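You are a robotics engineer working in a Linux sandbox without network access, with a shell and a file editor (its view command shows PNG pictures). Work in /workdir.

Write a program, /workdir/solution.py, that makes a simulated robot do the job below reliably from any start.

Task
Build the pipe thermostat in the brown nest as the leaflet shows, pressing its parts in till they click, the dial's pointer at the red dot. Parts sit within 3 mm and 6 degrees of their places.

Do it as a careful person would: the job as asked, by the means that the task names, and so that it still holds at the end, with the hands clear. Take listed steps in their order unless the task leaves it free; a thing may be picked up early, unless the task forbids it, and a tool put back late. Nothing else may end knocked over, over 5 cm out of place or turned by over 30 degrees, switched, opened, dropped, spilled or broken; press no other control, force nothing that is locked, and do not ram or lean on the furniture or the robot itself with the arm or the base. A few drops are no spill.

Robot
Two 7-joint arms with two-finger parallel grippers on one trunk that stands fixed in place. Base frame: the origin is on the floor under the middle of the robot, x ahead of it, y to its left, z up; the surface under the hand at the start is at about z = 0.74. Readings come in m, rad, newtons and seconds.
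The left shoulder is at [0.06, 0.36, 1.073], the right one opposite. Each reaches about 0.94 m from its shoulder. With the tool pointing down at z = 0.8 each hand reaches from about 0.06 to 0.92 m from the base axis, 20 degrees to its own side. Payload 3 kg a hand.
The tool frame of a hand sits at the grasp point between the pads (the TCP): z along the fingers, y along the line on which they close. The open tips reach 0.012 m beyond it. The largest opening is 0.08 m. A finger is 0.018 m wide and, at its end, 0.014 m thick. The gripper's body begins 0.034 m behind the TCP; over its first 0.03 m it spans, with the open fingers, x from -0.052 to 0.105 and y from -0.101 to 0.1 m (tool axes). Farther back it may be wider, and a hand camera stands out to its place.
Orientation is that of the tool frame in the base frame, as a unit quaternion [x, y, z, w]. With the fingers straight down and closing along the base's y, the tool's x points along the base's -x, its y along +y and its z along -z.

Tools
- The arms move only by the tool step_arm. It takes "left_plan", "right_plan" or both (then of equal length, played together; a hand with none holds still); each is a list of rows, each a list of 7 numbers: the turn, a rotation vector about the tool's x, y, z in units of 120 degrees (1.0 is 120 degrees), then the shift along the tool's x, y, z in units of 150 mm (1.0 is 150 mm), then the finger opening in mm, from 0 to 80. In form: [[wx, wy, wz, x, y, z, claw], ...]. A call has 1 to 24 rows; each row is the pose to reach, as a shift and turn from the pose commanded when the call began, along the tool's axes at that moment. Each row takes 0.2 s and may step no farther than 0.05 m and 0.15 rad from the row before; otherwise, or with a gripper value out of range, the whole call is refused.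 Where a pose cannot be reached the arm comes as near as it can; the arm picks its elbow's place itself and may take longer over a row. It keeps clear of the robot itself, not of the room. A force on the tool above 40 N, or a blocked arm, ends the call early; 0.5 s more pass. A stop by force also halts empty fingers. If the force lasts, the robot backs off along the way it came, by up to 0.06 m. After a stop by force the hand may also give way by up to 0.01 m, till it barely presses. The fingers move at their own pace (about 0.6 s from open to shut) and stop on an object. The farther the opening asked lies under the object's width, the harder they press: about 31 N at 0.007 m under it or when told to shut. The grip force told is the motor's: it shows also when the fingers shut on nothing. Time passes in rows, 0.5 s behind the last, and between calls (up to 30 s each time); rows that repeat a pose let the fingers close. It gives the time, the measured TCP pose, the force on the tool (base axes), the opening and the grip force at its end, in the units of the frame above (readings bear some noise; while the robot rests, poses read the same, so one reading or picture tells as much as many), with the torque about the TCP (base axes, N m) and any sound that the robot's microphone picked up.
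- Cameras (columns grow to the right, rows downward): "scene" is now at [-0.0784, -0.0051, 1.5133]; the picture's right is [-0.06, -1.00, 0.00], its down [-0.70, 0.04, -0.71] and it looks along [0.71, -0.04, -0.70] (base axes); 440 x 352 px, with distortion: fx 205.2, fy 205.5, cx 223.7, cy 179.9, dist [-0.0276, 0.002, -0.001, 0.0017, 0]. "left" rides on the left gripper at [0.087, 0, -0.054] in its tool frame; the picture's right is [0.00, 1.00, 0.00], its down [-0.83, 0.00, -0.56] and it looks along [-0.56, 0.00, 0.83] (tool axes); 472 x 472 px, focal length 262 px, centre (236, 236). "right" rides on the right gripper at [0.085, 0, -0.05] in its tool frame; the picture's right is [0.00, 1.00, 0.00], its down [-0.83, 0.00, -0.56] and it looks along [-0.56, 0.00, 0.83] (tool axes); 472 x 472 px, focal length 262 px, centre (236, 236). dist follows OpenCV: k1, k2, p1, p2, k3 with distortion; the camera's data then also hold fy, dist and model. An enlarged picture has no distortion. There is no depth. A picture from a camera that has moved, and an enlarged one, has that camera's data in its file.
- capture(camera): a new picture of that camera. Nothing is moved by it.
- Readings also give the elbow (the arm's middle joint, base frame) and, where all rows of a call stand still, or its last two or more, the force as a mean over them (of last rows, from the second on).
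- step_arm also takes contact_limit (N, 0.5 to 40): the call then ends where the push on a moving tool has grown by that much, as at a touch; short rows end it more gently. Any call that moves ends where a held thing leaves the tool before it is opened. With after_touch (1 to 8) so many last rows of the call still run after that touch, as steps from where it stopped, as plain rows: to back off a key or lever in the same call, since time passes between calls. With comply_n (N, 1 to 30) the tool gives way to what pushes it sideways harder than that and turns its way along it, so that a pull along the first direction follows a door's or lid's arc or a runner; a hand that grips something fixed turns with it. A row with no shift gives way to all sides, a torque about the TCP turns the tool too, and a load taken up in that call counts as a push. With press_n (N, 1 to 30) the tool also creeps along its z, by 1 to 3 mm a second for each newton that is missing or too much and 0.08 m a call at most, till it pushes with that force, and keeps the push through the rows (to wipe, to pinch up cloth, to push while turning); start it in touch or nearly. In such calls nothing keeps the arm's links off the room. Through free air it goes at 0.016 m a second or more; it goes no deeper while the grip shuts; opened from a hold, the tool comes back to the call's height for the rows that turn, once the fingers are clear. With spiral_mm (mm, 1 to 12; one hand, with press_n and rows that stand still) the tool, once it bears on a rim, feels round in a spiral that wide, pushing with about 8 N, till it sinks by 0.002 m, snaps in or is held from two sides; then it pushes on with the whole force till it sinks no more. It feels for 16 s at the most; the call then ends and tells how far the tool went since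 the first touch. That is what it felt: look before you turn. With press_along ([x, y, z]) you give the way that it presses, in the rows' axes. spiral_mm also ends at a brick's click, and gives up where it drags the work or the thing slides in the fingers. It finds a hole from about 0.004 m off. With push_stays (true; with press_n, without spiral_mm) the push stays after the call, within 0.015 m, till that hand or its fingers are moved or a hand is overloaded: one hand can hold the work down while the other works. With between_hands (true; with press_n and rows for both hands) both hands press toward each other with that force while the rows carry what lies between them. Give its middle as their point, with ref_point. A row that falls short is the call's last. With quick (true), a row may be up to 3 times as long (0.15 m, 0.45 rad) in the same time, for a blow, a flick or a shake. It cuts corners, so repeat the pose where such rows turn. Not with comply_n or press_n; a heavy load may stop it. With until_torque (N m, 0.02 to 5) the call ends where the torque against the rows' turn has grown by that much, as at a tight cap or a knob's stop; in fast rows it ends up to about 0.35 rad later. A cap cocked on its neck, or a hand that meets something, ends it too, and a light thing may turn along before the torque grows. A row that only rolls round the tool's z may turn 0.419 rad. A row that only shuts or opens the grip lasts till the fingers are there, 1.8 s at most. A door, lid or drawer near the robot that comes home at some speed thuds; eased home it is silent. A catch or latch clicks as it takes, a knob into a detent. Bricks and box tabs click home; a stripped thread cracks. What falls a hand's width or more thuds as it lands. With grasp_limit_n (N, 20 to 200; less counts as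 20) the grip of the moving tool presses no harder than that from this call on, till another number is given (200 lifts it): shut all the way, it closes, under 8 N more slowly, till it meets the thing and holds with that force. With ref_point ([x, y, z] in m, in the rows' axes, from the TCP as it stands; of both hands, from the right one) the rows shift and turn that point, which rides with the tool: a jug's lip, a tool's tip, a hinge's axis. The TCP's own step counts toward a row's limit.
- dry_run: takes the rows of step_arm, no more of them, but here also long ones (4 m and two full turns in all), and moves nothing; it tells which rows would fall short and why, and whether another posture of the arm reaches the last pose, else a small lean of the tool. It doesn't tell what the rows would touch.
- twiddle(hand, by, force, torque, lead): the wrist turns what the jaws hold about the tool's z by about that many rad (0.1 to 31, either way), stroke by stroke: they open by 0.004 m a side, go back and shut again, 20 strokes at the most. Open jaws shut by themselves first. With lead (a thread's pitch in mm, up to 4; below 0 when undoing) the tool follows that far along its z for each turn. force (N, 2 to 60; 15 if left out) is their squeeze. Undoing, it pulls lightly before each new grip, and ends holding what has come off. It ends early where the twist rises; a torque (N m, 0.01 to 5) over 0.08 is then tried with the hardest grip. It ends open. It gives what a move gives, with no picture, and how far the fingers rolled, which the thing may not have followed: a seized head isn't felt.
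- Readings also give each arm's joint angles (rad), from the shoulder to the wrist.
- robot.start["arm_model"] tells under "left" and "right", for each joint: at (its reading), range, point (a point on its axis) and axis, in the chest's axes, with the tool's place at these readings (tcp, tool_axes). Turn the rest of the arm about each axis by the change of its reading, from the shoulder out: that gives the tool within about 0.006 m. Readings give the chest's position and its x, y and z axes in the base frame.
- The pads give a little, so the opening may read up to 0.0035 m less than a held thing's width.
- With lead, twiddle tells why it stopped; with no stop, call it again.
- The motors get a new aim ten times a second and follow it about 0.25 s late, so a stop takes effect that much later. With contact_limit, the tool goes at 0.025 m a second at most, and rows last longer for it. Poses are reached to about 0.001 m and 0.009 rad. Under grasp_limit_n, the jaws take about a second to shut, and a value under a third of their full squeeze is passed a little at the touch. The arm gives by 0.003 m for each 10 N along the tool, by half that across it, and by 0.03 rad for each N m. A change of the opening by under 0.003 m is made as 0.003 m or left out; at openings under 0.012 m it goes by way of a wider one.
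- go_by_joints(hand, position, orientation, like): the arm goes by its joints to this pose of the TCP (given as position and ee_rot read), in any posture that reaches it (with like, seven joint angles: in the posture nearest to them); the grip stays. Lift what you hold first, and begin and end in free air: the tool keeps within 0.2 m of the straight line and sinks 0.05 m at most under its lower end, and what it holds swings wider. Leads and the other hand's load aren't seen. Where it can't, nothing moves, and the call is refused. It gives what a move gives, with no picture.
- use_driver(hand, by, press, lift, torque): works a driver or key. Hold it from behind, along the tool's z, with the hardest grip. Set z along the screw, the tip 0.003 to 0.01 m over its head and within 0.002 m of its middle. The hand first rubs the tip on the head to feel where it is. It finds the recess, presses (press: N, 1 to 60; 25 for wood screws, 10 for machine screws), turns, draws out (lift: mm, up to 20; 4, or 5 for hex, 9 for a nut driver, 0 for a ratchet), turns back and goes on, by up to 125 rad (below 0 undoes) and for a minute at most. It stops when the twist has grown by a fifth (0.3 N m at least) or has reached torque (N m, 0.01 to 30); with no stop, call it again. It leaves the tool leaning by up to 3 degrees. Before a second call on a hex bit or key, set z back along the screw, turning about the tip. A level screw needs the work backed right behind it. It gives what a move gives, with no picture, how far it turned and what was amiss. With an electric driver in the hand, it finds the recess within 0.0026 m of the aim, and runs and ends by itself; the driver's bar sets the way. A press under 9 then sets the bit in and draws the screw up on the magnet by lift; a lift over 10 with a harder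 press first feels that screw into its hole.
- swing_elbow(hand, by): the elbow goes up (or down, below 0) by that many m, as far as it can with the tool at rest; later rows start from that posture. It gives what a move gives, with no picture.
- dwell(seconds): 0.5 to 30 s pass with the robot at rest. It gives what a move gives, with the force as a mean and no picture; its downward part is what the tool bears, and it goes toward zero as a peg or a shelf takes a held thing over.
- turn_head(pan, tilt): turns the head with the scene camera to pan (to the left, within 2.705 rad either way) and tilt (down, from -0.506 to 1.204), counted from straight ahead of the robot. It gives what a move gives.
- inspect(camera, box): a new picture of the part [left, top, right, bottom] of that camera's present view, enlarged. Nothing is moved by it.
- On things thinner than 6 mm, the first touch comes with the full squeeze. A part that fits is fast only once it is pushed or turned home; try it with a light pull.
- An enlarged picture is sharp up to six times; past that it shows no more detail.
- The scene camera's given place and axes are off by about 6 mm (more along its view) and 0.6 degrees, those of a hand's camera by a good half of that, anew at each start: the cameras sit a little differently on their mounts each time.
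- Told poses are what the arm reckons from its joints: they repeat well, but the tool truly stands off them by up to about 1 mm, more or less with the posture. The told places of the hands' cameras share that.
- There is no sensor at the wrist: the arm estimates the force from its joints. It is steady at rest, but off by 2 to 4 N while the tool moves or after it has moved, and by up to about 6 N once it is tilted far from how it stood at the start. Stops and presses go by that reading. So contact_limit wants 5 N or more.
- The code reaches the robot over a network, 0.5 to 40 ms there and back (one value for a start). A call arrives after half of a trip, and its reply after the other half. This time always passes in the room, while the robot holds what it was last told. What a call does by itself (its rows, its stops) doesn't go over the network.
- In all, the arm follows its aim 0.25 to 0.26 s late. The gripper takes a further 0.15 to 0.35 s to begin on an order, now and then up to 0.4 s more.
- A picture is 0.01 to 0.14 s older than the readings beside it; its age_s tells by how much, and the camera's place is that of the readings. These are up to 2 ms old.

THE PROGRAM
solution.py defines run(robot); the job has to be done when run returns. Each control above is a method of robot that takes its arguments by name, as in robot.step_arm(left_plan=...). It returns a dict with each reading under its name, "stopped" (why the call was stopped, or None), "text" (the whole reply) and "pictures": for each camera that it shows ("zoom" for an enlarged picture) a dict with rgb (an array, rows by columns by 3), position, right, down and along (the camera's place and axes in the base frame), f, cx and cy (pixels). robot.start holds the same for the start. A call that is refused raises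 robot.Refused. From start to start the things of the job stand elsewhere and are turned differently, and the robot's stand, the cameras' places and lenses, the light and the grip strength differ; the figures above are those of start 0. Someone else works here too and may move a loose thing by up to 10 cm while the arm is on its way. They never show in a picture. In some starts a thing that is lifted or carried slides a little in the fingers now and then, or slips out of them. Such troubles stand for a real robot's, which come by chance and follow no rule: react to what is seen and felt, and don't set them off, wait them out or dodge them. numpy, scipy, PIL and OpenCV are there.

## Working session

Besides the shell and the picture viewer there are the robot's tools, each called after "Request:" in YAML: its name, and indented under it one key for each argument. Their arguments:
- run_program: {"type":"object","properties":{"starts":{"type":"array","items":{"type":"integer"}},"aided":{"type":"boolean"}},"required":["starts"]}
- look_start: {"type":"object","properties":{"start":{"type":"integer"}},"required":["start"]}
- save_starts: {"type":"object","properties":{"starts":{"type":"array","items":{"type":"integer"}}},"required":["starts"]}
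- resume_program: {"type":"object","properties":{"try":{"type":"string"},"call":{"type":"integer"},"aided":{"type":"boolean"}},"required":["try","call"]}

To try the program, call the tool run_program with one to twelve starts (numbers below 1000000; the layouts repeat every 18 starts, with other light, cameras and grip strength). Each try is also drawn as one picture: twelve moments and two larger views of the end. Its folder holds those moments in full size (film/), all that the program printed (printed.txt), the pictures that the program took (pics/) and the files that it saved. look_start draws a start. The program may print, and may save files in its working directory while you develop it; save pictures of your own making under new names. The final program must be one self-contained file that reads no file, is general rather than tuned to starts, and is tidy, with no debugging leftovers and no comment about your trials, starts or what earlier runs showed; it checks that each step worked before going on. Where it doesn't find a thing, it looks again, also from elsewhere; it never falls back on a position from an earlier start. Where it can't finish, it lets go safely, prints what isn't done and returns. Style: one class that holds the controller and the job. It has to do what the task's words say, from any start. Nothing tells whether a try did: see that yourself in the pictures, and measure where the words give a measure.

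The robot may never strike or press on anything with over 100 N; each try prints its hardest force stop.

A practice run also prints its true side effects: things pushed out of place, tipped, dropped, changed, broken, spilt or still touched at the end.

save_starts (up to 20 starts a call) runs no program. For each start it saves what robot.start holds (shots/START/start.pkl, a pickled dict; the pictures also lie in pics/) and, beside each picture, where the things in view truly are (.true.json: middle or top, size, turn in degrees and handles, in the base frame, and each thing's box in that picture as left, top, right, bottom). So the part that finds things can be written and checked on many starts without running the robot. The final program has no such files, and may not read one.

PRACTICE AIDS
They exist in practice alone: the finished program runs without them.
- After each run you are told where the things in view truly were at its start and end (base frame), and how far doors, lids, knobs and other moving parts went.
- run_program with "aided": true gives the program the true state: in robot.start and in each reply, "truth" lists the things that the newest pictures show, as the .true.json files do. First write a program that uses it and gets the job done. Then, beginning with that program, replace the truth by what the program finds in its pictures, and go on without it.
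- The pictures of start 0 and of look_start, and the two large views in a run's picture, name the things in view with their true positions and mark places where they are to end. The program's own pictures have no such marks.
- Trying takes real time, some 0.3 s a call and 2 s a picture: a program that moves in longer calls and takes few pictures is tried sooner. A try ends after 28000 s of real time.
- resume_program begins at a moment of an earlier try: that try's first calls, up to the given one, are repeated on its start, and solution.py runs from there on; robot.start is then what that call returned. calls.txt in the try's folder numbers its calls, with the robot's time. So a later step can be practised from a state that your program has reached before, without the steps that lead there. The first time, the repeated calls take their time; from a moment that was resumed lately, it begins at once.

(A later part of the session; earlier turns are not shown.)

```bash
cd /workdir; cat src/c_vision.py src/d_arm.py
```

```text
    # ------------------------------------------------------------------------ fitting shapes

    @staticmethod
    def edge_points(form, place, eye, chosen):
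        """The chosen edge samples in the room, moved onto the rounded surface, and their outward direction."""
        own_eye = moved(inverse(place), eye)
        points, first, second = form.points[chosen], form.first[chosen], form.second[chosen]
        sight = unit(own_eye - points)
        flat = form.under[chosen] >= 0
        rim = ~flat & ((sight * first).sum(1) * (sight * second).sum(1) < 0)
        across = unit(np.cross(form.along[chosen], sight))
        across *= np.sign((across * np.where(flat[:, None], second, first + second)).sum(1, keepdims=True))
        surface = np.where(rim[:, None], across, unit(first + second))
        points = points + form.rounding[chosen, None] * (surface - first - second)
        return moved(place, points), across @ place[:3, :3].T

    def visible_edges(self, form, place, view, others=()):
        """Edge samples that the view shows, each with the step of tone that is expected across it."""
        eye = view.pose[:3, 3]
        sight = unit(moved(inverse(place), eye) - form.points)
        first, second = (sight * form.first).sum(1), (sight * form.second).sum(1)
        flat = form.under >= 0
        rim = ~flat & (first * second < 0)
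        crease = ~flat & (np.minimum(first, second) > 0.05) & ((form.first * form.second).sum(1) < 0.8)
        chosen = np.flatnonzero(rim | crease | flat & (first > 0.2))
        points, across = self.edge_points(form, place, eye, chosen)
        pixels = project(view, points)
        distance = np.linalg.norm(points - eye, axis=1)
        things = [(form, place), *others]
        inner = cast(things, eye, points - 0.3 * MM * across)[0]
        outer, behind = cast(things, eye, points + 0.6 * MM * across)
        floor = (eye[2] - TABLE_Z) / np.maximum(unit(eye - points)[:, 2], 1e-3)
        behind = np.where(flat[chosen], form.under[chosen], np.where(outer < floor, behind, form.backdrop))
        keep = ((np.minimum(inner, outer) > distance - 2.5 * MM) & (inner < distance + 8 * MM)
                & (pixels > 4).all(1) & (pixels < np.array(view.rgb.shape[1::-1]) - 5).all(1))
        normals = unit(project(view, points + 0.1 * MM * across) - pixels)
        tangents = unit(project(view, points + 0.1 * MM * form.along[chosen] @ place[:3, :3].T) - pixels)
        normals = unit(normals - tangents * (normals * tangents).sum(1, keepdims=True))
        step = np.where(crease[chosen, None], 0, TONES[behind] - TONES[form.colour[chosen]])
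        return Record(chosen=chosen[keep], pixels=pixels[keep], normals=normals[keep], step=step[keep],
                      strong=np.abs(step[keep]).sum(1) > 0.1, scale=view.f / distance[keep])

    @staticmethod
    def measure_edges(view, edges, reach):
        """Looks up to reach across each edge; gives the offset in pixels and how clear the edge is."""
        pitch = max(0.5, reach * np.median(edges.scale) / 14)
        count = max(4, int(reach * np.median(edges.scale) / pitch + 1))
        half = max(1, int(round(2.0 / pitch)))
        offsets = np.arange(-count - half - 2, count + half + 3) * pitch
        line = edges.pixels[:, None] + offsets[:, None] * edges.normals[:, None]
        sideways = edges.normals[:, None, ::-1] * (1, -1) * max(1.2, pitch)
        rgb = sum(cv2.remap(view.rgb, (line + k * sideways).astype(np.float32), None, cv2.INTER_LINEAR,
                            borderMode=cv2.BORDER_REPLICATE).astype(np.float32) for k in (-1, 0, 1)) / 3
        tone = tones(rgb)
        jump = (tone[:, 2 * half:] - tone[:, :-2 * half])[:, 2:-2]
        expected = edges.step / ((edges.step ** 2).sum(1, keepdims=True) + 1e-6)
        clear = np.where(edges.strong[:, None], np.einsum("nsc,nc->ns", jump, expected) / 0.5,
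                         np.abs(jump[..., 0]) / 0.35)
        slope = np.linalg.norm(rgb[:, 2:] - rgb[:, :-2], axis=-1)[:, half - 1:len(offsets) - half - 1]
        peak = (slope[:, 2:-2] >= slope[:, 1:-3]) & (slope[:, 2:-2] >= slope[:, 3:-1])
        merit = np.tanh(np.maximum(clear, 0)) * peak * np.exp(-0.8 * (np.arange(-count, count + 1) / count) ** 2)
        best, rows = merit.argmax(1), np.arange(len(rgb))
        window = slope[rows[:, None], best[:, None] + np.arange(5)]
        window = (window - 0.7 * window.min(1, keepdims=True)) ** 2 + 1e-6
        offset = (best - count + window @ np.arange(-2, 3) / window.sum(1)) * pitch
        return offset, np.clip(clear[rows, best], 0, 1) * peak[rows, best]

    def fit(self, form, place, views, axes, spread, others=(), reaches=(2.5, 1.5, 0.8, 0.5, 0.5), prior=None):
        """Moves a shape onto its edges in the views, held to a prior pose by a spread along the axes."""
        frame = pose(moved(place, form.middle), axes)
        start = place if prior is None else prior
        state = twist(inverse(frame) @ place @ inverse(start) @ frame)
        stiffness = np.diag(1 / np.square(spread))
        support = 0.0
        for reach in reaches:
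            slopes, misses, weights, strong = [], [], [], []
            for view in views:
                edges = self.visible_edges(form, place, view, others)
                if len(edges.chosen) < 8:
                    continue
                offset, clear = self.measure_edges(view, edges, reach * MM)
                points = self.edge_points(form, place, view.pose[:3, 3], edges.chosen)[0]
                nudges = [frame @ pose(d[:3], d[3:]) @ inverse(frame) for d in np.eye(6) * 1e-5]
                slopes.append(np.stack([((project(view, moved(nudge, points)) - edges.pixels) * edges.normals).sum(1)
                                        for nudge in nudges], 1) * 1e5 / edges.scale[:, None])
                misses.append(offset / edges.scale)
                weights.append(clear)
                strong.append(np.where(edges.strong, np.maximum(0.4 * MM, 1.2 / edges.scale), 0))
            if not slopes:
                return Record(place=place, support=0.0, seen=0)
            slopes, misses, clear, band = (np.concatenate(a) for a in (slopes, misses, weights, strong))
            weights = clear ** 2 * np.where(band > 0, 1, 0.25)
            weights *= 25 * len(views) / max(weights.sum(), 25) / (0.15 * MM) ** 2
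            change = np.zeros(6)
            for width in (1.0, 0.6, 0.4, 0.3):
                robust = weights / (1 + ((misses - slopes @ change) / (width * reach * MM)) ** 2) ** 2
                change = np.linalg.solve(slopes.T @ (robust[:, None] * slopes) + stiffness,
                                         slopes.T @ (robust * misses) - stiffness @ state)
            state = state + change
            place = frame @ pose(state[:3], state[3:]) @ inverse(frame) @ start
            support = (clear * (np.abs(misses - slopes @ change) < band)).sum() / max((band > 0).sum(), 1)
        return Record(place=place, support=support, seen=int((band > 0).sum()))

    def search(self, form, places, view, radius, others=(), keep=4):
        """Slides each of the places across the picture by up to radius; gives those that match best."""
        middle = moved(places[0], form.middle)
        scale = view.f / np.linalg.norm(middle - view.pose[:3, 3])
        shrink = min(1.0, 1 / (scale * max(0.6 * MM, form.radius / 45, radius / 40)))
        small = cv2.resize(view.rgb, None, fx=shrink, fy=shrink, interpolation=cv2.INTER_AREA)
        span = int(radius * scale * shrink) + 1
        tone = np.pad(tones(cv2.GaussianBlur(small.astype(np.float32), (0, 0), 0.7)),
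                      ((span + 2,) * 2, (span + 2,) * 2, (0, 0)), mode="edge")
        rightward, downward = (np.gradient(tone, axis=axis) * 3 for axis in (1, 0))
        maps, found = {}, []
        for place in places:
            edges = self.visible_edges(form, place, view, others)
            strong = np.flatnonzero(edges.strong)
            strong = strong[::len(strong) // 150 + 1]
            total = np.zeros((2 * span + 1,) * 2, np.float32)
            for k in strong:
                way = int(round(np.arctan2(edges.normals[k, 1], edges.normals[k, 0]) * 8 / np.pi)) % 16
                key = (way, *edges.step[k])
                if key not in maps:
                    jump = rightward * np.cos(way * np.pi / 8) + downward * np.sin(way * np.pi / 8)
                    match = jump @ edges.step[k] / (edges.step[k] @ edges.step[k])
                    maps[key] = np.clip(match / 0.5 - 0.1, 0, 1).astype(np.float32)
                u, v = ((edges.pixels[k] + 0.5) * shrink).astype(int) + 2
                total += maps[key][v:v + 2 * span + 1, u:u + 2 * span + 1]
            if len(strong) > 15:
                v, u = np.unravel_index(total.argmax(), total.shape)
                middle = moved(place, form.middle)
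                there = on_level(view, project(view, middle) + (np.array([u, v]) - span) / shrink, middle[2])
                found.append((total[v, u] / len(strong), pose(there - middle) @ place))
        best = []
        for _, place in sorted(found, key=lambda item: -item[0]):
            if len(best) < keep and all(np.linalg.norm(twist(inverse(b) @ place)[3:]) > 20 * DEG for b in best):
                best.append(place)
        return best
    # --------------------------------------------------------------------------- kinematics

    def forward(self, hand, joints):
        """Tool poses, joint points and joint axes for rows of joint angles."""
        model = self.robot.start["arm_model"][hand]
        chest = np.array(self.robot.start["chest position"])
        turn, shift = np.tile(np.eye(3), (len(joints), 1, 1)), np.zeros((len(joints), 3))
        points, axes = [], []
        for k, (point, axis) in enumerate(zip(np.array(model["point"]) + chest, unit(np.array(model["axis"])))):
            points.append(turn @ point + shift)
            axes.append(turn @ axis)
            turn = turn @ Rotation.from_rotvec(np.outer(joints[:, k] - model["at"][k], axis)).as_matrix()
            shift = points[-1] - turn @ point
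        tools = np.tile(np.eye(4), (len(joints), 1, 1))
        tools[:, :3, :3] = turn @ Rotation.from_matrix(np.transpose(model["tool_axes"])).as_matrix()
        tools[:, :3, 3] = turn @ (model["tcp"] + chest) + shift
        return tools, np.stack(points, 1), np.stack(axes, 1)

    def postures(self, hand, tools):
        """Joint angles with the elbow upright for each tool pose, and whether the arm has room there."""
        tools = np.reshape(tools, (-1, 4, 4))
        limits = np.array(self.robot.start["arm_model"][hand]["range"])
        side = 1 if hand == "right" else -1
        bearing = np.arctan2(*(tools[:, :2, 3] - self.shoulder[hand]).T[::-1])
        joints = np.tile([0, 0.8, 0, 1.5, 0, 0.9, 0], (len(tools), 1))
        joints[:, 0] = side * bearing
        joints[:, 6] = side * (bearing - np.arctan2(-tools[:, 0, 1], tools[:, 1, 1]))
        for _ in range(22):
            now, points, axes = self.forward(hand, joints)
            askew = Rotation.from_matrix(tools[:, :3, :3] @ now[:, :3, :3].transpose(0, 2, 1)).as_rotvec()
            miss = np.c_[tools[:, :3, 3] - now[:, :3, 3], 0.3 * askew]
            slope = np.concatenate([np.cross(axes, now[:, None, :3, 3] - points), 0.3 * axes], 2)
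            slope[:, 2] = 0
            change = np.linalg.solve(slope @ slope.transpose(0, 2, 1) + 1e-4 * np.eye(7), slope @ miss[..., None])[..., 0]
            joints += change * 0.4 / np.maximum(np.abs(change).max(1, keepdims=True), 0.4)
            joints[:, 3] = np.maximum(joints[:, 3], STRETCHED - 0.05)
        joints[:, 6] = (joints[:, 6] - limits[6].mean() + np.pi) % (2 * np.pi) + limits[6].mean() - np.pi
        inside = ((joints > limits[:, 0] + 0.1) & (joints < limits[:, 1] - 0.1)).all(1)
        return joints, (inside & (np.linalg.norm(miss, axis=1) < 0.5 * MM) & (joints[:, 3] > STRETCHED)
                        & (joints[:, 5] > 0.15) & (np.abs(joints[:, 4]) < 1.7))

    # ------------------------------------------------------------------------------- moving

    def tool(self, hand):
        """The measured pose of a hand's tool."""
        return pose(self.state[hand + "_position"], Rotation.from_quat(self.state[hand + "_ee_rot"]).as_matrix())

    def joints(self, hand):
        return np.array(self.state[hand + "_joint angles"])

    def width(self, hand):
        return self.state[hand + "_gripper_width"]

    def holding(self):
        """Whether the pads are as far apart as the picked part is wide."""
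        return self.load is not None and abs(self.width(self.load.hand) - self.load.width) < 3 * MM

    def play(self, hand, targets, **options):
        """Moves the tool through up to 24 poses; tells whether it got to the last."""
        rows = []
        for target in targets:
            step = twist(inverse(self.aim[hand]) @ target)
            rows.append([*(step[3:] / (120 * DEG)), *(step[:3] / 0.15), self.opening[hand] / MM])
        reply = self.robot.step_arm(**{hand + "_plan": np.array(rows).tolist()}, **options)
        self.state.update(reply)
        self.clicked |= "snap" in str(reply.get("heard")) or "click" in str(reply.get("heard"))
        drifted = "press_n" in options or "comply_n" in options
        arrived = not reply["stopped"] and "out of reach" not in reply["text"]
        self.aim[hand] = targets[-1] if arrived and not drifted else self.tool(hand)
        return arrived

    def slide(self, hand, target, pace, **options):
        """Moves the tool along a straight line, by pace a row at most."""
        while True:
            start = self.aim[hand]
            step = twist(inverse(start) @ target)
            count = int(max(np.linalg.norm(step[:3]) / pace, np.linalg.norm(step[3:]) / 0.08)) + 1
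            parts = np.arange(1, min(count, 24) + 1) / count
            if not self.play(hand, [start @ pose(step[:3] * k, step[3:] * k) for k in parts], **options):
                return False
            if parts[-1] == 1:
                return True

    def lower(self, hand, target, pace=0.004, limit=8):
        """Feels its way down to a pose, trying a touch twice; gives the height at which the tool ends."""
        if not self.slide(hand, target, pace, contact_limit=limit) and (self.load is None or self.holding()):
            self.slide(hand, target, pace, contact_limit=limit)
        return self.tool(hand)[2, 3] - target[2, 3]

    def lift(self, hand):
        return self.slide(hand, raised(self.aim[hand], HOVER), 0.008)

    def push(self, hand, force, rows, **options):
        """Presses straight down with a force."""
        self.play(hand, [self.aim[hand]] * rows, press_n=force, press_along=(-self.aim[hand][2, :3]).tolist(), **options)

    def ease(self, hand):
        """Takes the push off the tool by aiming it where it stands."""
        if not self.swing(hand, self.tool(hand), self.joints(hand)):
            self.push(hand, 1, 10, comply_n=3)

    def set_fingers(self, hand, opening):
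        if opening != self.opening[hand]:
            self.opening[hand] = opening
            self.play(hand, [self.aim[hand]] * 5)

    def swing(self, hand, target, joints):
        """One move by the joints; tells whether the tool arrived."""
        try:
            reply = self.robot.go_by_joints(hand=hand, position=target[:3, 3].tolist(), like=joints.tolist(),
                                            orientation=Rotation.from_matrix(target[:3, :3]).as_quat().tolist())
        except self.robot.Refused:
            self.state["stopped"] = None
            return False
        self.state.update(reply)
        arrived = not reply["stopped"] and np.linalg.norm(self.tool(hand)[:3, 3] - target[:3, 3]) < 3 * MM
        self.aim[hand] = target if arrived else self.tool(hand)
        return arrived

    # ----------------------------------------------------------------------------- pictures

    def as_view(self, hand, picture):
        """A picture with the pose that the camera has on the tool."""
        return Record(rgb=np.ascontiguousarray(picture["rgb"]), pose=self.tool(hand) @ self.lens[hand].on_tool,
                      f=picture["f"], centre=np.array([picture["cx"], picture["cy"]]) - 0.5)

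    def capture(self, hand):
        return self.as_view(hand, self.robot.capture(camera=hand)["pictures"][hand])

    def photograph(self, hand, point, radius):
        """An enlarged picture of the ball round a point."""
        lens = self.lens[hand]
        view = Record(pose=self.tool(hand) @ lens.on_tool, f=lens.f, centre=lens.centre)
        half = int(np.clip(lens.f * radius / moved(inverse(view.pose), point)[2], lens.size / 12, lens.size / 2))
        u, v = np.clip(project(view, point), half, lens.size - half).astype(int)
        reply = self.robot.inspect(camera=hand, box=[int(k) for k in (u - half, v - half, u + half, v + half)])
        return self.as_view(hand, reply["pictures"]["zoom"])
```

```bash
cd /workdir; cat src/e_world.py src/f_survey.py
```

```text
    # ------------------------------------------------------------------------ keeping clear

    def things(self, without=None):
        """Shapes and poses of all that is known to stand on the bench."""
        return [(known.form, known.place) for known in (self.nest, self.leaflet, *self.parts)
                if known.place is not None and known is not without]

    def fingers(self, hand):
        return finger_shape(self.width(hand)), self.tool(hand)

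    def chart(self, without=None):
        """Draws the map of heights, and widens it by the room that each part of the robot needs."""
        heights = np.full(MAP_SIZE, TABLE_Z, np.float32)
        solids = [moved(place, body.corners) for form, place in self.things(without) for body in form.bodies]
        for corners in sorted(solids, key=lambda solid: solid[:, 2].max()):
            outline = cv2.convexHull(np.stack(cells(corners)[::-1], -1))
            cv2.fillConvexPoly(heights, outline, float(corners[:, 2].max()))
        heights = np.maximum(heights, np.float32(TABLE_Z + self.clutter_height) * (self.ground == CLUTTER))
        self.wall = 0.54 if self.nest.place is None else self.nest.place[1, 3] + WALL_FROM_NEST
        heights[:, cells(Y * self.wall)[1]:] = 2.0
        self.heights = Record(plain=heights, fine=widened(heights, 1) + 0.8 * MM, coarse=widened(heights, 5) + 2.5 * MM,
                              transit=widened(heights, 14) + 12 * MM,
                              arm=cv2.dilate(heights, np.ones((111, 111), np.uint8)) + 0.06)

    @staticmethod
    def above(heights, tools, points):
        """For each tool pose, whether all of its points are over these heights."""
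        free = np.zeros(len(tools), bool)
        for k in range(0, len(tools), 2000):
            at = carried(tools[k:k + 2000].astype(np.float32), points.astype(np.float32))
            free[k:k + 2000] = (at[..., 2] > heights[cells(at)]).all(1)
        return free

    def hand_clear(self, tools, points):
        free = self.above(self.heights.coarse, tools, points.coarse)
        free[free] = self.above(self.heights.fine, tools[free], points.fine)
        return free

    def arm_clear(self, hand, joints):
        tools, points, _ = self.forward(hand, joints)
        elbow, wrist, flange = points[:, 3], points[:, 4], points[:, 6]
        links = np.stack([elbow, (elbow + wrist) / 2, wrist, flange, flange - 0.11 * tools[:, :3, 2]], 1)
        return (links[..., 2] > self.heights.arm[cells(links)]).all(1) & (links[:, :3, 1].max(1) < self.wall - 0.125)

    def route(self, hand, target, rise, back):
        """Stops and postures of a way that rises and draws back by so much, or None if it is not clear."""
        ends = (self.aim[hand], target)
        stops = [pose([*(back * unit(self.shoulder[hand] - end[:2, 3])), rise]) @ end for end in ends if rise] + [target]
        joints, reachable = self.postures(hand, stops)
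        legs = list(zip([self.joints(hand), *joints], joints))
        path = np.vstack([np.linspace(a, b, 3 + int(np.abs(b - a).max() / 0.025)) for a, b in legs])
        tools = self.forward(hand, path)[0]
        points = hand_points(self.width(hand) / MM, 0)
        if self.load is not None and self.load.hand == hand:
            points.fine = np.vstack([points.fine, moved(self.load.pose, self.load.part.form.points[::4])])
        at_end = np.min([np.abs(tools - end)[:, :3].max((1, 2)) for end in ends], axis=0) < 0.04
        roomy = self.above(self.heights.transit, tools, np.vstack([points.fine, points.coarse]))
        if not (reachable[-1] and ((roomy | at_end & self.hand_clear(tools, points)) & self.arm_clear(hand, path)).all()):
            return None
        route = []
        for (a, b), stop in zip(legs, stops):
            between = np.linspace(a, b, 2 + int(np.abs(b - a).max() / 2.4))[1:]
            route += zip([*self.forward(hand, between)[0][:-1], stop], between)
        return route

    def travel(self, hand, target):
        """Takes the tool to a pose through free air, by the lowest way that is clear; tells whether it got there."""
        for rise, back in ((0, 0), (0.03, 0), (0.03, 0.04), (0.06, 0.08), (0.1, 0.14), (0.16, 0.22)):
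            route = self.route(hand, target, rise, back)
            if route is not None:
                if all(self.swing(hand, stop, posture) for stop, posture in route):
                    return True
                if self.state["stopped"]:
                    break
        return False

    def park(self, hand):
        parked = pose([0.4, self.shoulder[hand][1], 1.0]) @ upright()
        if not np.allclose(self.aim[hand], parked, atol=0.02):
            self.travel(hand, parked)

    def use(self, hand):
        """Gets the other hand out of the way."""
        self.park(HANDS[1 - HANDS.index(hand)])

    def go_to(self, hand, x, y, z, yaw):
        """Takes a hand to a place from which its camera looks over the bench."""
        self.use(hand)
        return self.travel(hand, pose([x, y, z]) @ upright(yaw * DEG, 5 * DEG))
    # ----------------------------------------------------------------------- finding things

    def calibrate(self, hand):
        """Finds how the camera truly sits from how it sees the open pads; tells whether they showed clearly."""
        self.set_fingers(hand, 0.08)
        form, tool = self.fingers(hand)
        view = self.capture(hand)
        guesses = [self.search(form, [pose(view.pose[:3, 2] * (depth + k) * MM) @ tool for k in (-2, 0, 2)], view, 0.014)[0]
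                   for depth in range(-18, 19, 6)]
        views = [self.photograph(hand, moved(tool, [0, side * 0.045, 0.003]), 0.03) for side in SIDES]
        found = max((self.fit(form, guess, views, tool[:3, :3], [0.006] * 3 + [0.008] * 3, prior=tool,
                              reaches=(2.5, 2.5, 1.5, 1.5, 1, 1, 0.6, 0.4, 0.3)) for guess in guesses),
                    key=lambda item: item.support)
        if found.support > 0.7:
            self.lens[hand].on_tool = inverse(found.place) @ view.pose
        return found.support > 0.7

    def recognise(self, sought, view, where, radius, others, enough=1.0):
        """The best fit of a thing that lies on the bench within radius of a point."""
        best = Record(place=None, support=0.0)
        for turn in sought.rests:
            if best.support > enough:
                break
            yaws = np.arange(0, 360 / len(sought.alike) if abs(turn[2, 2]) > 0.9 else 360, 10) * DEG
            places = [resting(sought.form, turn, where, yaw) for yaw in yaws]
            for place in self.search(sought.form, places, view, radius, others, keep=3):
                found = self.fit(sought.form, place, [view], np.eye(3), LYING, others)
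                if found.seen > 20 and found.support > best.support:
                    best = found
        return best

    def find_leaflet(self, view, others):
        form, turn = self.leaflet.form, self.leaflet.rests[0]
        spread = (0.05, 0.05, 0.002, 0.002, 0.002, 0.1)
        places = [resting(form, turn, (1.0, 0.05), yaw * DEG) for yaw in range(-36, 37, 2)]
        fits = [self.fit(form, place @ pose(Y * aside), [view], np.eye(3), spread, others, (16, 12, 8, 5, 3))
                for place in self.search(form, places, view, 0.16, others, keep=2) for aside in np.arange(-3, 4) * 0.02]
        found = max(fits, key=lambda item: item.support ** 2 * item.seen, default=None)
        if found and found.support > 0.5:
            self.leaflet.place = found.place

    def front_edge(self, view):
        """How far ahead the bench begins: where the dark floor gives way to it."""
        xs = np.arange(0.48, 0.64, 0.002)
        grid = np.stack(np.meshgrid(xs, view.pose[1, 3] + np.linspace(-0.12, 0.12, 49), TABLE_Z), -1)[:, :, 0]
        rgb = cv2.remap(view.rgb, project(view, grid).astype(np.float32), None, cv2.INTER_LINEAR,
                        borderMode=cv2.BORDER_REPLICATE)
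        light = np.median(tones(rgb)[..., 0], axis=0)
        return xs[np.argmax(light[2:] - light[:-2]) + 1]

    def label_side(self, view, place):
        """The nest's pose, turned so that its label is on its own -y side."""
        strip = np.array([(x, -42, 10) for x in range(-30, 31)]) * MM
        ways = [place, place @ pose(turn=Z * np.pi)]
        strips = [cv2.remap(view.rgb, project(view, moved(way, strip))[None].astype(np.float32), None, cv2.INTER_LINEAR)
                  for way in ways]
        return ways[int(np.argmax([pixels[..., 2].mean() for pixels in strips]))]

    def name_blob(self, hand, view, blob, shade, hidden):
        """Looks closely at a patch that is not the bench; tells whether it showed a thing that was missing."""
        pixels = np.argwhere(blob)[:, ::-1]
        ground = on_level(view, pixels, TABLE_Z + 0.01)
        where = (ground.min(0) + ground.max(0)) / 2
        radius = np.linalg.norm(ground - where, axis=1).max()
        cell = (moved(inverse(view.pose), where)[2] / view.f) ** 2
        likely = []
        for sought in (self.nest, *self.parts):
            size = np.sort(sought.form.high - sought.form.low)
            own = shades(TONES[sought.form.body_colours[0]] - TONES[0])
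            if (sought.place is None or sought.support < 0.8) and (shade[blob] == own).sum() * cell > 0.3 * size[0] * size[1] \
                    and 0.55 * sought.form.radius < radius < sought.form.radius + 0.06:
                likely.append(sought)
        if not likely or where[0] > FARTHEST:
            return False
        close = self.photograph(hand, where, radius + 0.015)
        others = [self.fingers(hand), *self.things()]
        fits = []
        for sought in sorted(likely, key=lambda item: abs(item.form.radius - radius)):
            leeway = max(radius - 0.7 * sought.form.radius, 0) + 0.008
            fits.append((sought, self.recognise(sought, close, where, leeway, others, enough=0.75)))
            if fits[-1][1].support > 0.75:
                break
        sought, found = max(fits, key=lambda pair: pair[1].support)
        if found.support < (0.55 if sought.place is None else sought.support + 0.05):
            return False
        covered = silhouette([(sought.form, found.place)], view)
        if hidden[covered].mean() > 0.06 or (shade[covered] > 0).mean() < 0.45:
            return False
        sought.place = self.label_side(close, found.place) if sought is self.nest else found.place
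        sought.support = found.support
        return True

    def scan(self, hand):
        """Takes a wide picture; names what it shows, and notes which cells of the bench are bare."""
        view = self.capture(hand)
        fingers = self.fingers(hand)
        size = self.lens[hand].size
        hidden = silhouette([fingers], view, 5) | ~np.pad(np.ones((size - 30, size - 8), bool), ((4, 26), (4, 4)))
        ground = on_level(view, np.moveaxis(np.mgrid[:size, :size][::-1], 0, -1), TABLE_Z)
        tone = tones(cv2.GaussianBlur(view.rgb, (0, 0), 0.6))
        tone -= np.median(tone[~hidden & (np.abs(ground[..., 0] - 0.72) < 0.12) & (np.abs(ground[..., 1]) < 0.5)], axis=0)
        shade = shades(tone)
        bare = (shade == 0) & ~hidden
        if self.front is None:
            self.front = self.front_edge(view)
        bench = (ground[..., 0] > self.front + 0.005) & (ground[..., 0] < 1.05) & (np.abs(ground[..., 1]) < 0.75)
        if self.leaflet.place is None:
            self.find_leaflet(view, [fingers])
        for part in self.parts:
            if part.place is not None and not part.home:
                covered = silhouette([(part.form, part.place)], view)
                if (covered & bare).sum() > 0.7 * covered.sum():
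                    part.place = None
        tried = hidden | ~bench
        while True:
            strange = ~bare & ~tried & ~silhouette(self.things(), view, 2)
            strange = cv2.morphologyEx(strange.astype(np.uint8), cv2.MORPH_OPEN, np.ones((3, 3)))
            count, labels, stats, _ = cv2.connectedComponentsWithStats(strange)
            if count < 2 or stats[1:, 4].max() < 25:
                break
            blob = labels == 1 + stats[1:, 4].argmax()
            if not self.name_blob(hand, view, blob, shade, hidden):
                tried |= blob
        known = silhouette(self.things(), view, 3)
        odd = cv2.morphologyEx((~bare & ~known & ~hidden).astype(np.uint8), cv2.MORPH_OPEN, np.ones((2, 2))) > 0
        verdict = np.select([hidden | ~bench, known, odd], [UNSEEN, BEHIND, CLUTTER], BARE).astype(np.uint8)
        pixels = project(view, np.insert(map_grid(), 2, TABLE_Z, axis=-1)).astype(np.float32)
        verdict = cv2.remap(verdict, pixels, None, cv2.INTER_NEAREST)
        fresh = (verdict != UNSEEN) & ((verdict != BEHIND) | (self.ground != BARE))
        self.ground[fresh] = verdict[fresh]
        self.chart()

    def survey(self, wanted, near=None):
        """Looks over the whole bench, or near a point; from other places too while a wanted thing is missing."""
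        outlooks = OUTLOOKS if near is None else sorted(OUTLOOKS, key=lambda outlook: (
            outlook not in OUTLOOKS[:3], abs(outlook[2] - near[1])))
        for k, (hand, *spot) in enumerate(outlooks):
            if k >= (3 if near is None else 1) and all(sought.place is not None for sought in wanted):
                break
            if self.go_to(hand, *spot):
                self.set_fingers(hand, 0.014)
                self.scan(hand)
        return all(sought.place is not None for sought in wanted)
```

```bash
cd /workdir; cat src/g_plan.py
```

```text
    # ----------------------------------------------------------------------------- planning

    def seat(self, part):
        return (self.nest.place if self.frame is None else self.frame) @ part.seat

    def efforts(self, tools, points, care):
        """For each hand, what it costs to work at each tool pose; infinite where it can't."""
        costs = np.full((len(HANDS), len(tools)), np.inf)
        tilt = np.arctan2(tools[:, 2, 0], -tools[:, 2, 2])
        chosen = np.flatnonzero((np.abs(tools[:, 2, 1]) < 0.1) & (tilt > -40 * DEG) & (tilt < 62 * DEG))
        chosen = chosen[self.hand_clear(tools[chosen], points)]
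        if not len(chosen):
            return costs
        cramped = ~self.above(self.heights.coarse, tools[chosen], np.vstack([points.fine, points.coarse + Z * 0.002]))
        rounded = np.round(tools[chosen] / [0.02, 0.02, 0.02, 0.012])
        _, first, back = np.unique(rounded, axis=0, return_index=True, return_inverse=True)
        for k, hand in enumerate(HANDS):
            joints, reachable = self.postures(hand, tools[chosen[first]])
            strain = 2 * np.maximum(1 - joints[:, 3], 0) ** 2 + np.maximum(0.5 - joints[:, 5], 0)
            strain[~(reachable & self.arm_clear(hand, joints))] = np.inf
            costs[k, chosen] = strain[back] + care * tilt[chosen] ** 2 + 0.1 * cramped
        return costs

    def bench_places(self, part, rests):
        """The poses in which a part can lie on a few bare spots with room round them."""
        empty = (self.heights.plain < TABLE_Z + MM).astype(np.uint8)
        room = cv2.distanceTransform(empty, cv2.DIST_L2, 5) * MM
        bare = cv2.distanceTransform(empty & (self.ground == BARE), cv2.DIST_L2, 5) * MM
        grid = map_grid()
        merit = np.where(bare > part.form.radius + 0.025, np.minimum(room, 0.12), -np.inf)
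        best = [(merit - 0.4 * np.linalg.norm(grid - (self.front + 0.08, y), axis=-1)).argmax() for y in (-0.2, 0, 0.2)]
        return [resting(part.form, turn, grid.reshape(-1, 2)[k], yaw * DEG)
                for k in set(best) if np.isfinite(merit.flat[k]) for turn in rests
                for yaw in range(0, 360 // len(part.alike) if abs(turn[2, 2]) > 0.9 else 360, 30)]

    def grip_costs(self, grips, alike, places, care):
        """Costs by place, by turn of a part's symmetry, by hand and by grip."""
        costs = []
        for group in grips:
            tools = np.array(places)[:, None, None] @ alike[:, None] @ group.poses
            efforts = self.efforts(tools.reshape(-1, 4, 4), group.points, care)
            costs.append(efforts.reshape(len(HANDS), *tools.shape[:3]) + group.costs / 2)
        return np.concatenate(costs, -1).transpose(1, 2, 0, 3)

    @staticmethod
    def cheapest(grips, alike, source, costs, places, remaining):
        """The move with the least cost of taking a part, leaving it at one of the places, and going on from there."""
        total = source + (costs + remaining[:, None, None]).min(0)
        if not np.isfinite(total.min()):
            return None
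        turn, hand, index = np.unravel_index(total.argmin(), total.shape)
        group, grip = [(group, grip) for group in grips for grip in group.poses][index]
        return Record(hand=HANDS[hand], width=group.width, opening=group.opening, points=group.points,
                      grip=alike[turn] @ grip, rough=False,
                      ends=[Record(place=place, remaining=remaining[k]) for k, place in enumerate(places)
                            if np.isfinite(costs[k, hand, index] + remaining[k])])

    def plan(self, part, direct=True):
        """The move that begins the cheapest way to the seat, which may (or must) lead over the bench."""
        self.chart(without=part)
        places = [self.seat(part)]
        source = self.grip_costs(part.grips, part.alike, [part.place], BENCH_CARE)[0]
        costs = self.grip_costs(part.grips, part.alike, places, SEAT_CARE).min(1)
        if not np.isfinite(source).any():
            return self.rough_plan(part)
        spare = self.bench_places(part, part.rests) if not direct or (source.min(0) + costs[0]).min() > 1 else []
        if spare:
            costs = np.vstack([costs, self.grip_costs(part.grips, part.alike, spare, BENCH_CARE).min(1)])
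        remaining = np.r_[0, np.full(len(spare), np.inf)]
        for _ in range(3):
            onward = (costs + remaining[:, None, None]).min(0)
            remaining[1:] = 1 + (costs[1:] + onward).min((1, 2))
        remaining[0] = 0 if direct else np.inf
        return self.cheapest(part.grips, part.alike, source, costs, places + spare, remaining) or self.rough_plan(part)

    def rough_plan(self, part):
        """A move that pinches a part any way that it can, only to set it down in the open as it lies."""
        form, turn, holds = part.form, part.place[:3, :3], []
        for angle in np.arange(12) * 15 * DEG:
            axis = turn.T @ [np.cos(angle), np.sin(angle), 0]
            along = (form.corners - form.middle) @ axis
            middle = form.middle + axis * (along.min() + along.max()) / 2
            if np.ptp(along) < 0.07:
                holds.append((axis, np.ptp(along) / MM, middle / MM, range(1, 10, 2), 20 * np.ptp(along)))
        grips, alike, places = grips_of(form, holds, 4), part.alike[:1], self.bench_places(part, [turn])
        if not grips or not places:
            return None
        costs = self.grip_costs(grips, alike, [part.place, *places], BENCH_CARE)
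        move = self.cheapest(grips, alike, costs[0], costs[1:, 0], places, np.ones(len(places)))
        if move is not None:
            move.rough = True
        return move

    def load_efforts(self, places):
        """What it costs to bring the held part to each place, given how it sits in the hand."""
        load = self.load
        astray = twist(load.pose @ load.move.grip)
        as_planned = np.linalg.norm(astray[:3]) < 1.5 * MM and np.linalg.norm(astray[3:]) < 2 * DEG
        tools = np.array(places) @ (load.move.grip if as_planned else inverse(load.pose))
        tools[:, 2, 3] += 0 if as_planned else 0.5 * MM
        return self.efforts(tools, load.move.points, 1.0)[HANDS.index(load.hand)]

    def destination(self):
        """Where the held part goes next: as planned, or else to any free place on the bench."""
        part, move = self.load.part, self.load.move
        self.chart()
        rests = [self.load.origin[:3, :3]] if move.rough else part.rests
        spare = [Record(place=place, remaining=2 - place[2, 2]) for place in self.bench_places(part, rests)]
        for ends in (move.ends, spare):
            ends = [Record(place=end.place @ turn, remaining=end.remaining)
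                    for end in ends for turn in part.alike[:1 if move.rough else None]]
            costs = self.load_efforts([end.place for end in ends]) + [end.remaining for end in ends] if ends else []
            if np.isfinite(costs).any():
                return ends[np.argmin(costs)]
        return None

    def hemmed_in(self, part):
        """Whether no hand could take a part from where it lies, once the parts before it are built in."""
        if part.place is None or np.linalg.norm(part.place[:2, 3] - self.nest.place[:2, 3]) > 0.2:
            return False
        count = [other is part for other in self.parts].index(True)
        places = [other.place for other in self.parts]
        for other in self.parts[:count]:
            other.place = self.seat(other)
        self.chart(without=part)
        for other, place in zip(self.parts, places):
            other.place = place
        return not np.isfinite(self.grip_costs(part.grips, part.alike, [part.place], BENCH_CARE)).any()
```

```bash
cd /workdir; cat src/h_job.py; cat dev/build.py
```

```text
    # ------------------------------------------------------------------------ close looks

    def look_again(self, hand, part):
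        """Refits a part on the bench from close by; tells whether it lies about as it was thought to."""
        where = moved(part.place, part.form.middle)
        view = self.photograph(hand, where, part.form.radius + 0.015)
        others = [self.fingers(hand), *self.things(without=part)]
        same = self.fit(part.form, part.place, [view], np.eye(3), LYING, others, (4, 2.5, 1.5, 0.8, 0.5, 0.5))
        found = same
        if same.support < 0.8:
            found = max(same, self.recognise(part, view, where, 0.015, others),
                        key=lambda item: item.support + 0.05 * (item is same))
        astray = twist(inverse(part.place) @ found.place)
        part.place, part.support = found.place if found.support > 0.55 else None, found.support
        return part.place is not None and np.linalg.norm(astray[:3]) < 6 * MM and np.linalg.norm(astray[3:]) < 6 * DEG

    def refit_load(self):
        """Finds how the held part sits between the pads, where it may have slid; tells whether it showed."""
        if not self.holding():
            return False
        load = self.load
        if load.move.rough:
            return True
        form, tool = load.part.form, self.tool(load.hand)
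        view = self.photograph(load.hand, moved(tool @ load.pose, form.middle), form.radius + 0.01)
        others = [self.fingers(load.hand), *self.things()]
        found = first = self.fit(form, tool @ load.pose, [view], tool[:3, :3], HELD, others)
        if first.support < 0.88 * load.support:
            slides = [pose([x * MM, 0, z * MM], Y * turn * DEG) for x in (-4, 0, 4) for z in (-1, 4) for turn in (-12, 0, 12)]
            fits = [self.fit(form, tool @ slide @ load.pose, [view], tool[:3, :3], SLID, others,
                             (4, 2.5, 1.5, 0.8, 0.5, 0.5), prior=tool @ load.pose) for slide in slides]
            found = max(first, *fits, key=lambda item: item.support + 0.06 * (item is first))
        if found.support > 0.45:
            load.pose, load.support = inverse(tool) @ found.place, found.support
        return found.support > 0.45

    def refit_work(self, hand):
        """Finds the nest from close by, and the shell or cover that sits in it; tells whether the nest showed."""
        nest, base, cover = self.nest, self.parts[0], self.parts[-2]
        view = self.photograph(hand, moved(nest.place, [0, 0, 0.02]), 0.08)
        near = [self.fingers(hand)] + ([(self.load.part.form, self.tool(hand) @ self.load.pose)] if self.load else [])
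        found = self.fit(nest.form, nest.place, [view], np.eye(3), FIXED, near + self.things(without=nest),
                         (4, 2.5, 1.5, 0.8, 0.5, 0.4))
        if found.support < 0.4:
            return False
        nest.place = found.place
        self.move_frame(nest.place)
        if base.home:
            shell = cover if cover.home else base
            found = self.fit(shell.form, shell.place, [view], np.eye(3), NESTED, near + self.things(without=shell),
                             (1.2, 0.8, 0.5, 0.4))
            self.move_frame(found.place @ inverse(shell.seat))
        return True

    def move_frame(self, frame):
        self.frame = frame
        for part in self.parts:
            if part.home:
                part.place = self.seat(part)

    def seated(self, hand, part):
        """Looks at a part that was put in; tells whether it shows in its seat."""
        self.refit_work(hand)
        seat = self.seat(part)
        view = self.photograph(hand, moved(seat, part.form.middle), part.form.radius + 0.01)
        found = self.fit(part.form, seat, [view], np.eye(3), SEATED, [self.fingers(hand), *self.things(without=part)])
        astray = twist(inverse(seat) @ found.place)
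        part.place = found.place if found.support > 0.35 else None
        return part.place is not None and np.linalg.norm(astray[:3]) < 2.5 * MM and np.linalg.norm(astray[3:]) < 4 * DEG

    # ----------------------------------------------------------------------------- handling

    def pick(self, part, move):
        """Takes a part up; tells whether the hand holds it."""
        hand = move.hand
        part.near = part.place[:3, 3]
        self.chart()
        self.use(hand)
        self.set_fingers(hand, move.opening)
        if not self.travel(hand, raised(part.place @ move.grip, HOVER)) or not self.look_again(hand, part):
            return False
        origin, part.place = part.place, None
        if self.slide(hand, raised(origin @ move.grip, 0.035), 0.005) and self.lower(hand, origin @ move.grip) < 2.5 * MM:
            self.set_fingers(hand, 0)
            if self.width(hand) > 6 * MM and (move.rough or abs(self.width(hand) - move.width) < 3 * MM):
                self.load = Record(hand=hand, part=part, move=move, origin=origin, pose=inverse(move.grip),
                                   width=self.width(hand), support=0.95)
            else:
                self.set_fingers(hand, move.opening)
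        self.lift(hand)
        return self.holding()

    def let_go(self):
        load, self.load = self.load, None
        self.ease(load.hand)
        self.set_fingers(load.hand, load.move.opening)
        self.lift(load.hand)

    def put_down(self, place):
        """Sets the held part on the bench; tells whether it got there."""
        load, hand = self.load, self.load.hand
        if not (self.travel(hand, raised(place @ inverse(load.pose), HOVER)) and self.refit_load()
                and np.isfinite(self.load_efforts([place])[0])):
            return False
        target = place @ inverse(load.pose)
        if self.lower(hand, raised(target, 0.008)) < 2 * MM and self.lower(hand, raised(target, -MM), 0.002, 6) < 4 * MM:
            if self.holding():
                load.part.place, load.part.near = None if load.move.rough else place, place[:3, 3]
                self.let_go()
                return True
        if self.holding():
            cv2.circle(self.ground, [int(k) for k in cells(place[:3, 3])[::-1]], 30, CLUTTER, -1)
            self.lift(hand)
        return False

    def press_home(self, hand, part, target):
        """Feeds a part that hangs over its seat in and presses it; tells whether it went all the way."""
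        def short():
            return self.tool(hand)[2, 3] - target[2, 3] > 3.2 * MM

        self.clicked = False
        self.slide(hand, raised(target, -2 * MM), 0.0015, contact_limit=6)
        if short() and self.holding():
            self.push(hand, 7, 8, comply_n=2)
        if short() and self.holding():
            self.push(hand, 10, 4, spiral_mm=3)
        if not self.holding():
            return False
        if not short():
            self.push(hand, 10 if part is self.parts[0] else 28, 12, comply_n=3)
        if not short() and not self.clicked and part is not self.parts[0]:
            self.push(hand, 30, 8, comply_n=3)
            self.play(hand, [raised(self.aim[hand], -k * MM) for k in (1, 2, 3, 3)])
        if short():
            self.ease(hand)
        return not short()

    def insert(self, place):
        """Takes the held part to its seat; tells whether it was left there."""
        load, hand, part = self.load, self.load.hand, self.load.part
        turn = inverse(self.seat(part)) @ place
        if not self.travel(hand, raised(place @ inverse(load.pose), HOVER)):
            return False
        for height in (LOW, ENTRY):
            place = self.seat(part) @ turn
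            ready = self.refit_load() and self.refit_work(hand) and np.isfinite(self.load_efforts([place])[0])
            target = self.seat(part) @ turn @ inverse(load.pose)
            if not ready or self.lower(hand, raised(target, height), 0.003) > 2 * MM:
                break
        else:
            if self.press_home(hand, part, target):
                part.place = self.seat(part)
                self.let_go()
                part.home = self.seated(hand, part) and (self.clicked or part is self.parts[0])
                self.move_frame(self.frame)
                return True
        self.lift(hand)
        return False

    def carry(self, part, move):
        """Picks a part and leaves it in its seat or on the bench, unless it gets away."""
        self.pick(part, move)
        for attempt in range(6):
            if not self.holding():
                break
            if attempt == 3:
                move.ends = []
            end = self.destination() if self.refit_load() or attempt else None
            if end is not None:
                (self.put_down if end.remaining else self.insert)(end.place)
        if self.holding():
            self.set_aside()
        elif self.load is not None:
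            self.load = None
            part.near = self.tool(move.hand)[:3, 3]
            self.lift(move.hand)

    def set_aside(self):
        """Lowers a part that fits nowhere, as it hangs, till it or the hand touches the bench, and lets it go."""
        hand = self.load.hand
        above = pose([*self.load.part.near[:2], TABLE_Z + 0.09], self.aim[hand][:3, :3])
        self.travel(hand, above)
        self.lower(hand, raised(self.aim[hand], TABLE_Z - self.aim[hand][2, 3]), 0.003, 6)
        self.let_go()

    # ------------------------------------------------------------------------------ the job

    def shift(self, part):
        """Moves a part to a free place on the bench; tells whether there was a way to try."""
        move = self.plan(part, direct=False)
        if move is not None:
            self.carry(part, move)
        return move is not None

    def make_room(self, part):
        """Clears away the nearest loose neighbour of a part that no hand can get at, or else looks anew."""
        neighbours = [(np.linalg.norm(other.place[:2, 3] - part.place[:2, 3]), k) for k, other in enumerate(self.parts)
                      if other is not part and other.place is not None and not other.home]
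        if not any(distance < 0.15 and self.shift(self.parts[k]) for distance, k in sorted(neighbours)):
            self.clutter_height /= 2
            part.near, part.place = part.place[:3, 3], None

    def install(self, part):
        """Gets one part into its seat; tells whether it is there."""
        for other in self.parts:
            for _ in range(2):
                if not other.home and other is not part and self.hemmed_in(other):
                    self.shift(other)
        for _ in range(14):
            if part.place is None and not self.survey([part], part.near):
                return False
            move = self.plan(part)
            if move is None:
                self.make_room(part)
            else:
                self.carry(part, move)
            if part.home:
                return True
        return False

    def build(self):
        for hand in HANDS:
            for outlook in [None] + [outlook for outlook in OUTLOOKS if outlook[0] == hand]:
                if (outlook is None or self.go_to(*outlook)) and self.calibrate(hand):
                    break
        self.survey([self.nest, self.leaflet, *self.parts])
        finished = self.nest.place is not None and all(self.install(part) for part in self.parts)
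        self.chart()
        for hand in HANDS:
            self.park(hand)
        if finished:
            print("The thermostat is built.")
        else:
            print("Not done; not in place:", ", ".join(part.name for part in self.parts if not part.home))
import sys,os
W='/workdir/'
names=sorted(f for f in os.listdir(W+'src') if f.endswith('.py'))
out=''
for n in names:
    out+=('\n\n' if n=='b_init.py' else '\n' if n>'b_init.py' else '')+open(W+'src/'+n).read()
for e in sys.argv[1:]:
    if e=='final': out+='\n\ndef run(robot):\n    ThermostatBuilder(robot).build()\n'
    else: out+=open(W+'dev/'+e+'.py').read()
compile(out,'s','exec'); open(W+'solution.py','w').write(out); print(len(out.split('\n')),'lines')
```

```bash
cd /workdir; cat dev/exp4.py dev/proxy.py; cat dev/lg.sh dev/sumr.py; ls; ls tries 2>/dev/null | tail
```

```text
import traceback, copy
def six(t): return np.round(twist(t)*[1000,1000,1000,57.3,57.3,57.3],2).tolist()
class Dev(ThermostatBuilder):
    k=0; tag=''
    def nm(s,form):
        return next((p.name for p in (s.nest,s.leaflet,*s.parts) if p.form is form),'fingers')
    def fit(s,form,place,views,axes,spread,others=(),reaches=(2.5, 1.5, 0.8, 0.5, 0.5),prior=None):
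        r=ThermostatBuilder.fit(s,form,place,views,axes,spread,others,reaches,prior)
        if s.tag and spread is not SLID:
            f=pose(moved(place,form.middle),axes); name=f'fit{s.robot.n:03d}_{s.k}'; s.k+=1
            s.robot.note(name,s.tag,s.nm(form),'s%.2f n%d'%(r.support,r.seen),six(inverse(f)@r.place@inverse(place)@f))
            pickle.dump(dict(tag=s.tag,name=s.nm(form),place=place,view=views[0],axes=axes,spread=spread,others=[(s.nm(o),p) for o,p in others],widths={h:s.width(h) for h in HANDS},tools={h:s.tool(h) for h in HANDS},found=r),open(name+'.pkl','wb'))
        elif s.tag: s.slid.append(r.support)
        return r
    def refit_load(s):
        s.slid=[]; before=s.load.pose if s.load else None
        r=ThermostatBuilder.refit_load(s)
        if s.slid or not r: s.robot.note('slid?',r,'best %.2f'%max(s.slid,default=0),None if before is None else six(s.load.pose@inverse(before)))
        return r
    def recognise(s,sought,view,where,radius,others,enough=1.0):
        tag,s.tag=s.tag,''
        r=ThermostatBuilder.recognise(s,sought,view,where,radius,others,enough); s.tag=tag
        s.robot.note('rec',sought.name,np.round(where,3),round(radius,3),'%.2f'%r.support); return r
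    def calibrate(s,hand):
        r=ThermostatBuilder.calibrate(s,hand); s.robot.note('calibrate',hand,r,six(s.lens[hand].on_tool)); return r
    def plan(s,part,*a,**k):
        pickle.dump(dict(places=[p.place for p in (s.nest,s.leaflet,*s.parts)],home=[p.home for p in s.parts],ground=cv2.imencode('.png',s.ground)[1],front=s.front,start={k:v for k,v in s.robot.start.items() if k!='truth'},lens=s.lens,frame=s.frame,part=part.name),open(f'world{s.robot.n:03d}.pkl','wb'))
        m=ThermostatBuilder.plan(s,part,*a,**k)
        if m is None: s.robot.note('plan',part.name,'NONE',k); return m
        t=part.place@m.grip
        s.robot.note('plan',part.name,m.hand,'w%.0f tilt %.0f yaw %.0f'%(m.width*1000,np.degrees(np.arctan2(t[2,0],-t[2,2])),np.degrees(np.arctan2(-t[0,1],t[1,1]))),'ROUGH' if m.rough else 'bench' if m.ends[0].remaining else 'seat',k); return m
    def travel(s,hand,target,*a,**k):
        r=ThermostatBuilder.travel(s,hand,target,*a,**k)
        if not r: s.robot.note('TRAVEL FAILED',hand,six(target))
        return r
    def survey(s,*a,**k):
        r=ThermostatBuilder.survey(s,*a,**k); s.robot.note('survey',r,[p.name for p in a[0] if p.place is None]); return r
    def press_home(s,hand,part,target):
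        r=ThermostatBuilder.press_home(s,hand,part,target)
        s.robot.note('pressed',part.name,r,'click' if s.clicked else 'NOCLICK','part in frame',six(inverse(s.seat(part))@s.tool(hand)@s.load.pose)); return r
    def destination(s):
        e=ThermostatBuilder.destination(s); s.robot.note('dest',None if e is None else 'seat' if not e.remaining else np.round(e.place[:3,3],3)); return e
def tagged(name):
    g=getattr(Dev,name)
    def f(s,*a,**k):
        tag,s.tag=s.tag,name
        try: return g(s,*a,**k)
        finally: s.tag=tag
    setattr(Dev,name,f)
for n in ('look_again','refit_load','refit_work','seated'): tagged(n)
def run(robot):
    robot=Proxy(robot); robot.note=lambda *a: print('##',*a,file=robot.f,flush=True); s=Dev(robot); t=time.time()
    try: s.build()
    except Exception: print(traceback.format_exc()[-900:])
    print('home',''.join(str(int(p.home)) for p in s.parts),'%.0fs'%(time.time()-t))


# ---- development only
import pickle, time, sys
from PIL import Image
class Proxy:
    def __init__(s, robot):
        s._r=robot; s.start=robot.start; s.Refused=robot.Refused; s.n=0; s.f=open('log.txt','w'); s.truth={}
        s._t(robot.start)
    def _t(s,r):
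        for t in r.get('truth') or []: s.truth[t['name']]=t
    def note(s,*a):
        print(*a); print('##',*a,file=s.f,flush=True)
    def __getattr__(s,name):
        def call(**kw):
            s.n+=1
            short={k:(('%d rows last %s'%(len(v),np.round(np.array(v[-1])*[120,120,120,150,150,150,1],1).tolist())) if k.endswith('plan') else np.round(v,3).tolist() if isinstance(v,list) else v) for k,v in kw.items()}
            try: r=getattr(s._r,name)(**kw)
            except s.Refused as e:
                print(s.n,name,short,'REFUSED',e,file=s.f,flush=True); s.n-=1; raise
            s._t(r)
            h=kw.get('hand') or ('left' if 'left_plan' in kw else 'right' if 'right_plan' in kw else None)
            extra=[l for l in r['text'].split('\n') if not l.startswith(('time','left_','right_','chest','head pan','left joints','right joints','stops so','truth'))]
            print(s.n,name,short,'' if h is None or 'time' not in r else '-> t%.1f %s F%s w%.1f g%.0f'%(r['time'],np.round(np.array(r[h+'_position'])*1000,1).tolist(),r[h+'_ft_force'],r[h+'_gripper_width']*1000,r[h+'_finger_force']),'' if name=='inspect' else ' | '.join(extra),file=s.f,flush=True)
            return r
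        return call
def keep(view,name):
    pickle.dump(view,open(name+'.pkl','wb')); Image.fromarray(view.rgb).save(name+'.png')
#!/bin/bash
# usage: lg.sh run from to
sed -n "${2:-1},${3:-9999}p" /workdir/runs/$1*/log.txt | grep -v "^[0-9]* inspect" | sed -e "s/'like': \[[^]]*\], //" -e "s/, 'orientation': \[[^]]*\]//" -e "s/step_arm {'\([lr]\)[a-z]*_plan': /\1 /" -e "s/, 'press_along': \[[^]]*\]//" -e "s/go_by_joints {'hand': '\([lr]\)[a-z]*', 'position':/\1 go/" -e "s/rows last //" -e "s/-\?0\.0,/0,/g" -e "s/'//g" | cut -c1-${W:-190}
import sys,glob,re
for d in sorted(glob.glob('/workdir/runs/'+sys.argv[1]+'*')):
    L=open(d+'/log.txt').read().split('\n'); out=[]
    for i,l in enumerate(L):
        if l.startswith('## plan'):
            w=l.split(); m=re.search(r'plan (\w\w\w).*? (left|right|NONE)(?: w(\d+) tilt (\S+) yaw (\S+) (\w+))?',l)
            out.append('|%s %s'%(m[1],'NONE' if m[2]=='NONE' else f'{m[2][0]}{m[3]}/{m[4]}{"" if m[6]=="bench" else m[6][0].upper()}'))
        elif l.startswith('## pressed'):
            v=eval(l[l.index('['):]); out.append(('ok' if ' True' in l else 'STUCK')+('' if 'base' in l or ' click' in l else ' NOCLICK')+'(%.1f %.1f %.1f %.1f°)'%(v[0],v[1],v[2],v[5]))
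        elif 'seated' in l and l.startswith('##'): out.append(re.search(r's\d\.\d\d',l)[0])
        elif l.startswith('## fit'):
            s=float(re.search(r' s(\d\.\d\d)',l)[1]); v=eval(l[l.index('['):])
            if 'look_again' in l and s<0.7: out.append(f'LOOK{s}@{i}')
            elif 'refit_load' in l and (s<0.55 or max(map(abs,v[:3]))>1.5 or max(map(abs,v[3:]))>4): out.append(f'LOAD{s}{[round(x) for x in v]}@{i}')
            elif 'refit_work nest' in l and s<0.7: out.append(f'NEST{s}@{i}')
        elif l.startswith('## slid'):
            v=eval(l[l.index('['):]) if '[' in l else None
            if v is None or 'False' in l or max(map(abs,v[:3]))>2 or max(map(abs,v[3:]))>4: out.append(f'SLID{v and [round(x) for x in v]}@{i}')
        elif l.startswith('## survey'): out.append('survey' if 'True' in l else 'SURVEY'+l[15:])
        elif l.startswith('## calibrate') and 'False' in l: out.append('CALFAIL')
        elif 'TRAVEL FAILED' in l: out.append(f'TRAVEL@{i}')
        elif 'REFUSED' in l: out.append(f'REFUSED@{i}')
        elif l.startswith('## dest None'): out.append(f'NODEST@{i}')
        elif 'spiral_mm' in l: out.append(f'spiral@{i}')
        elif "'press_n': 7" in l: out.append('p7')
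        elif "'press_n': 30" in l: out.append('P30')
        if not l.startswith('##'):
            if 'heard' in l and 'snap' not in l: out.append(l[l.index('heard'):][:30]+f'@{i}')
            if 'stopped' in l and 'force on the tool changed' not in l: out.append('STOP:'+l[l.index('stopped'):][8:70]+f'@{i}')
            if 'out of reach' in l: out.append(f'REACH@{i}')
    print(d[-9:],' '.join(out),'\n')
dev
grid.py
kin0.py
lib0.py
mont.py
ortho.py
pics
runs
shots
solution.py
src
src_v1
start0
view
```

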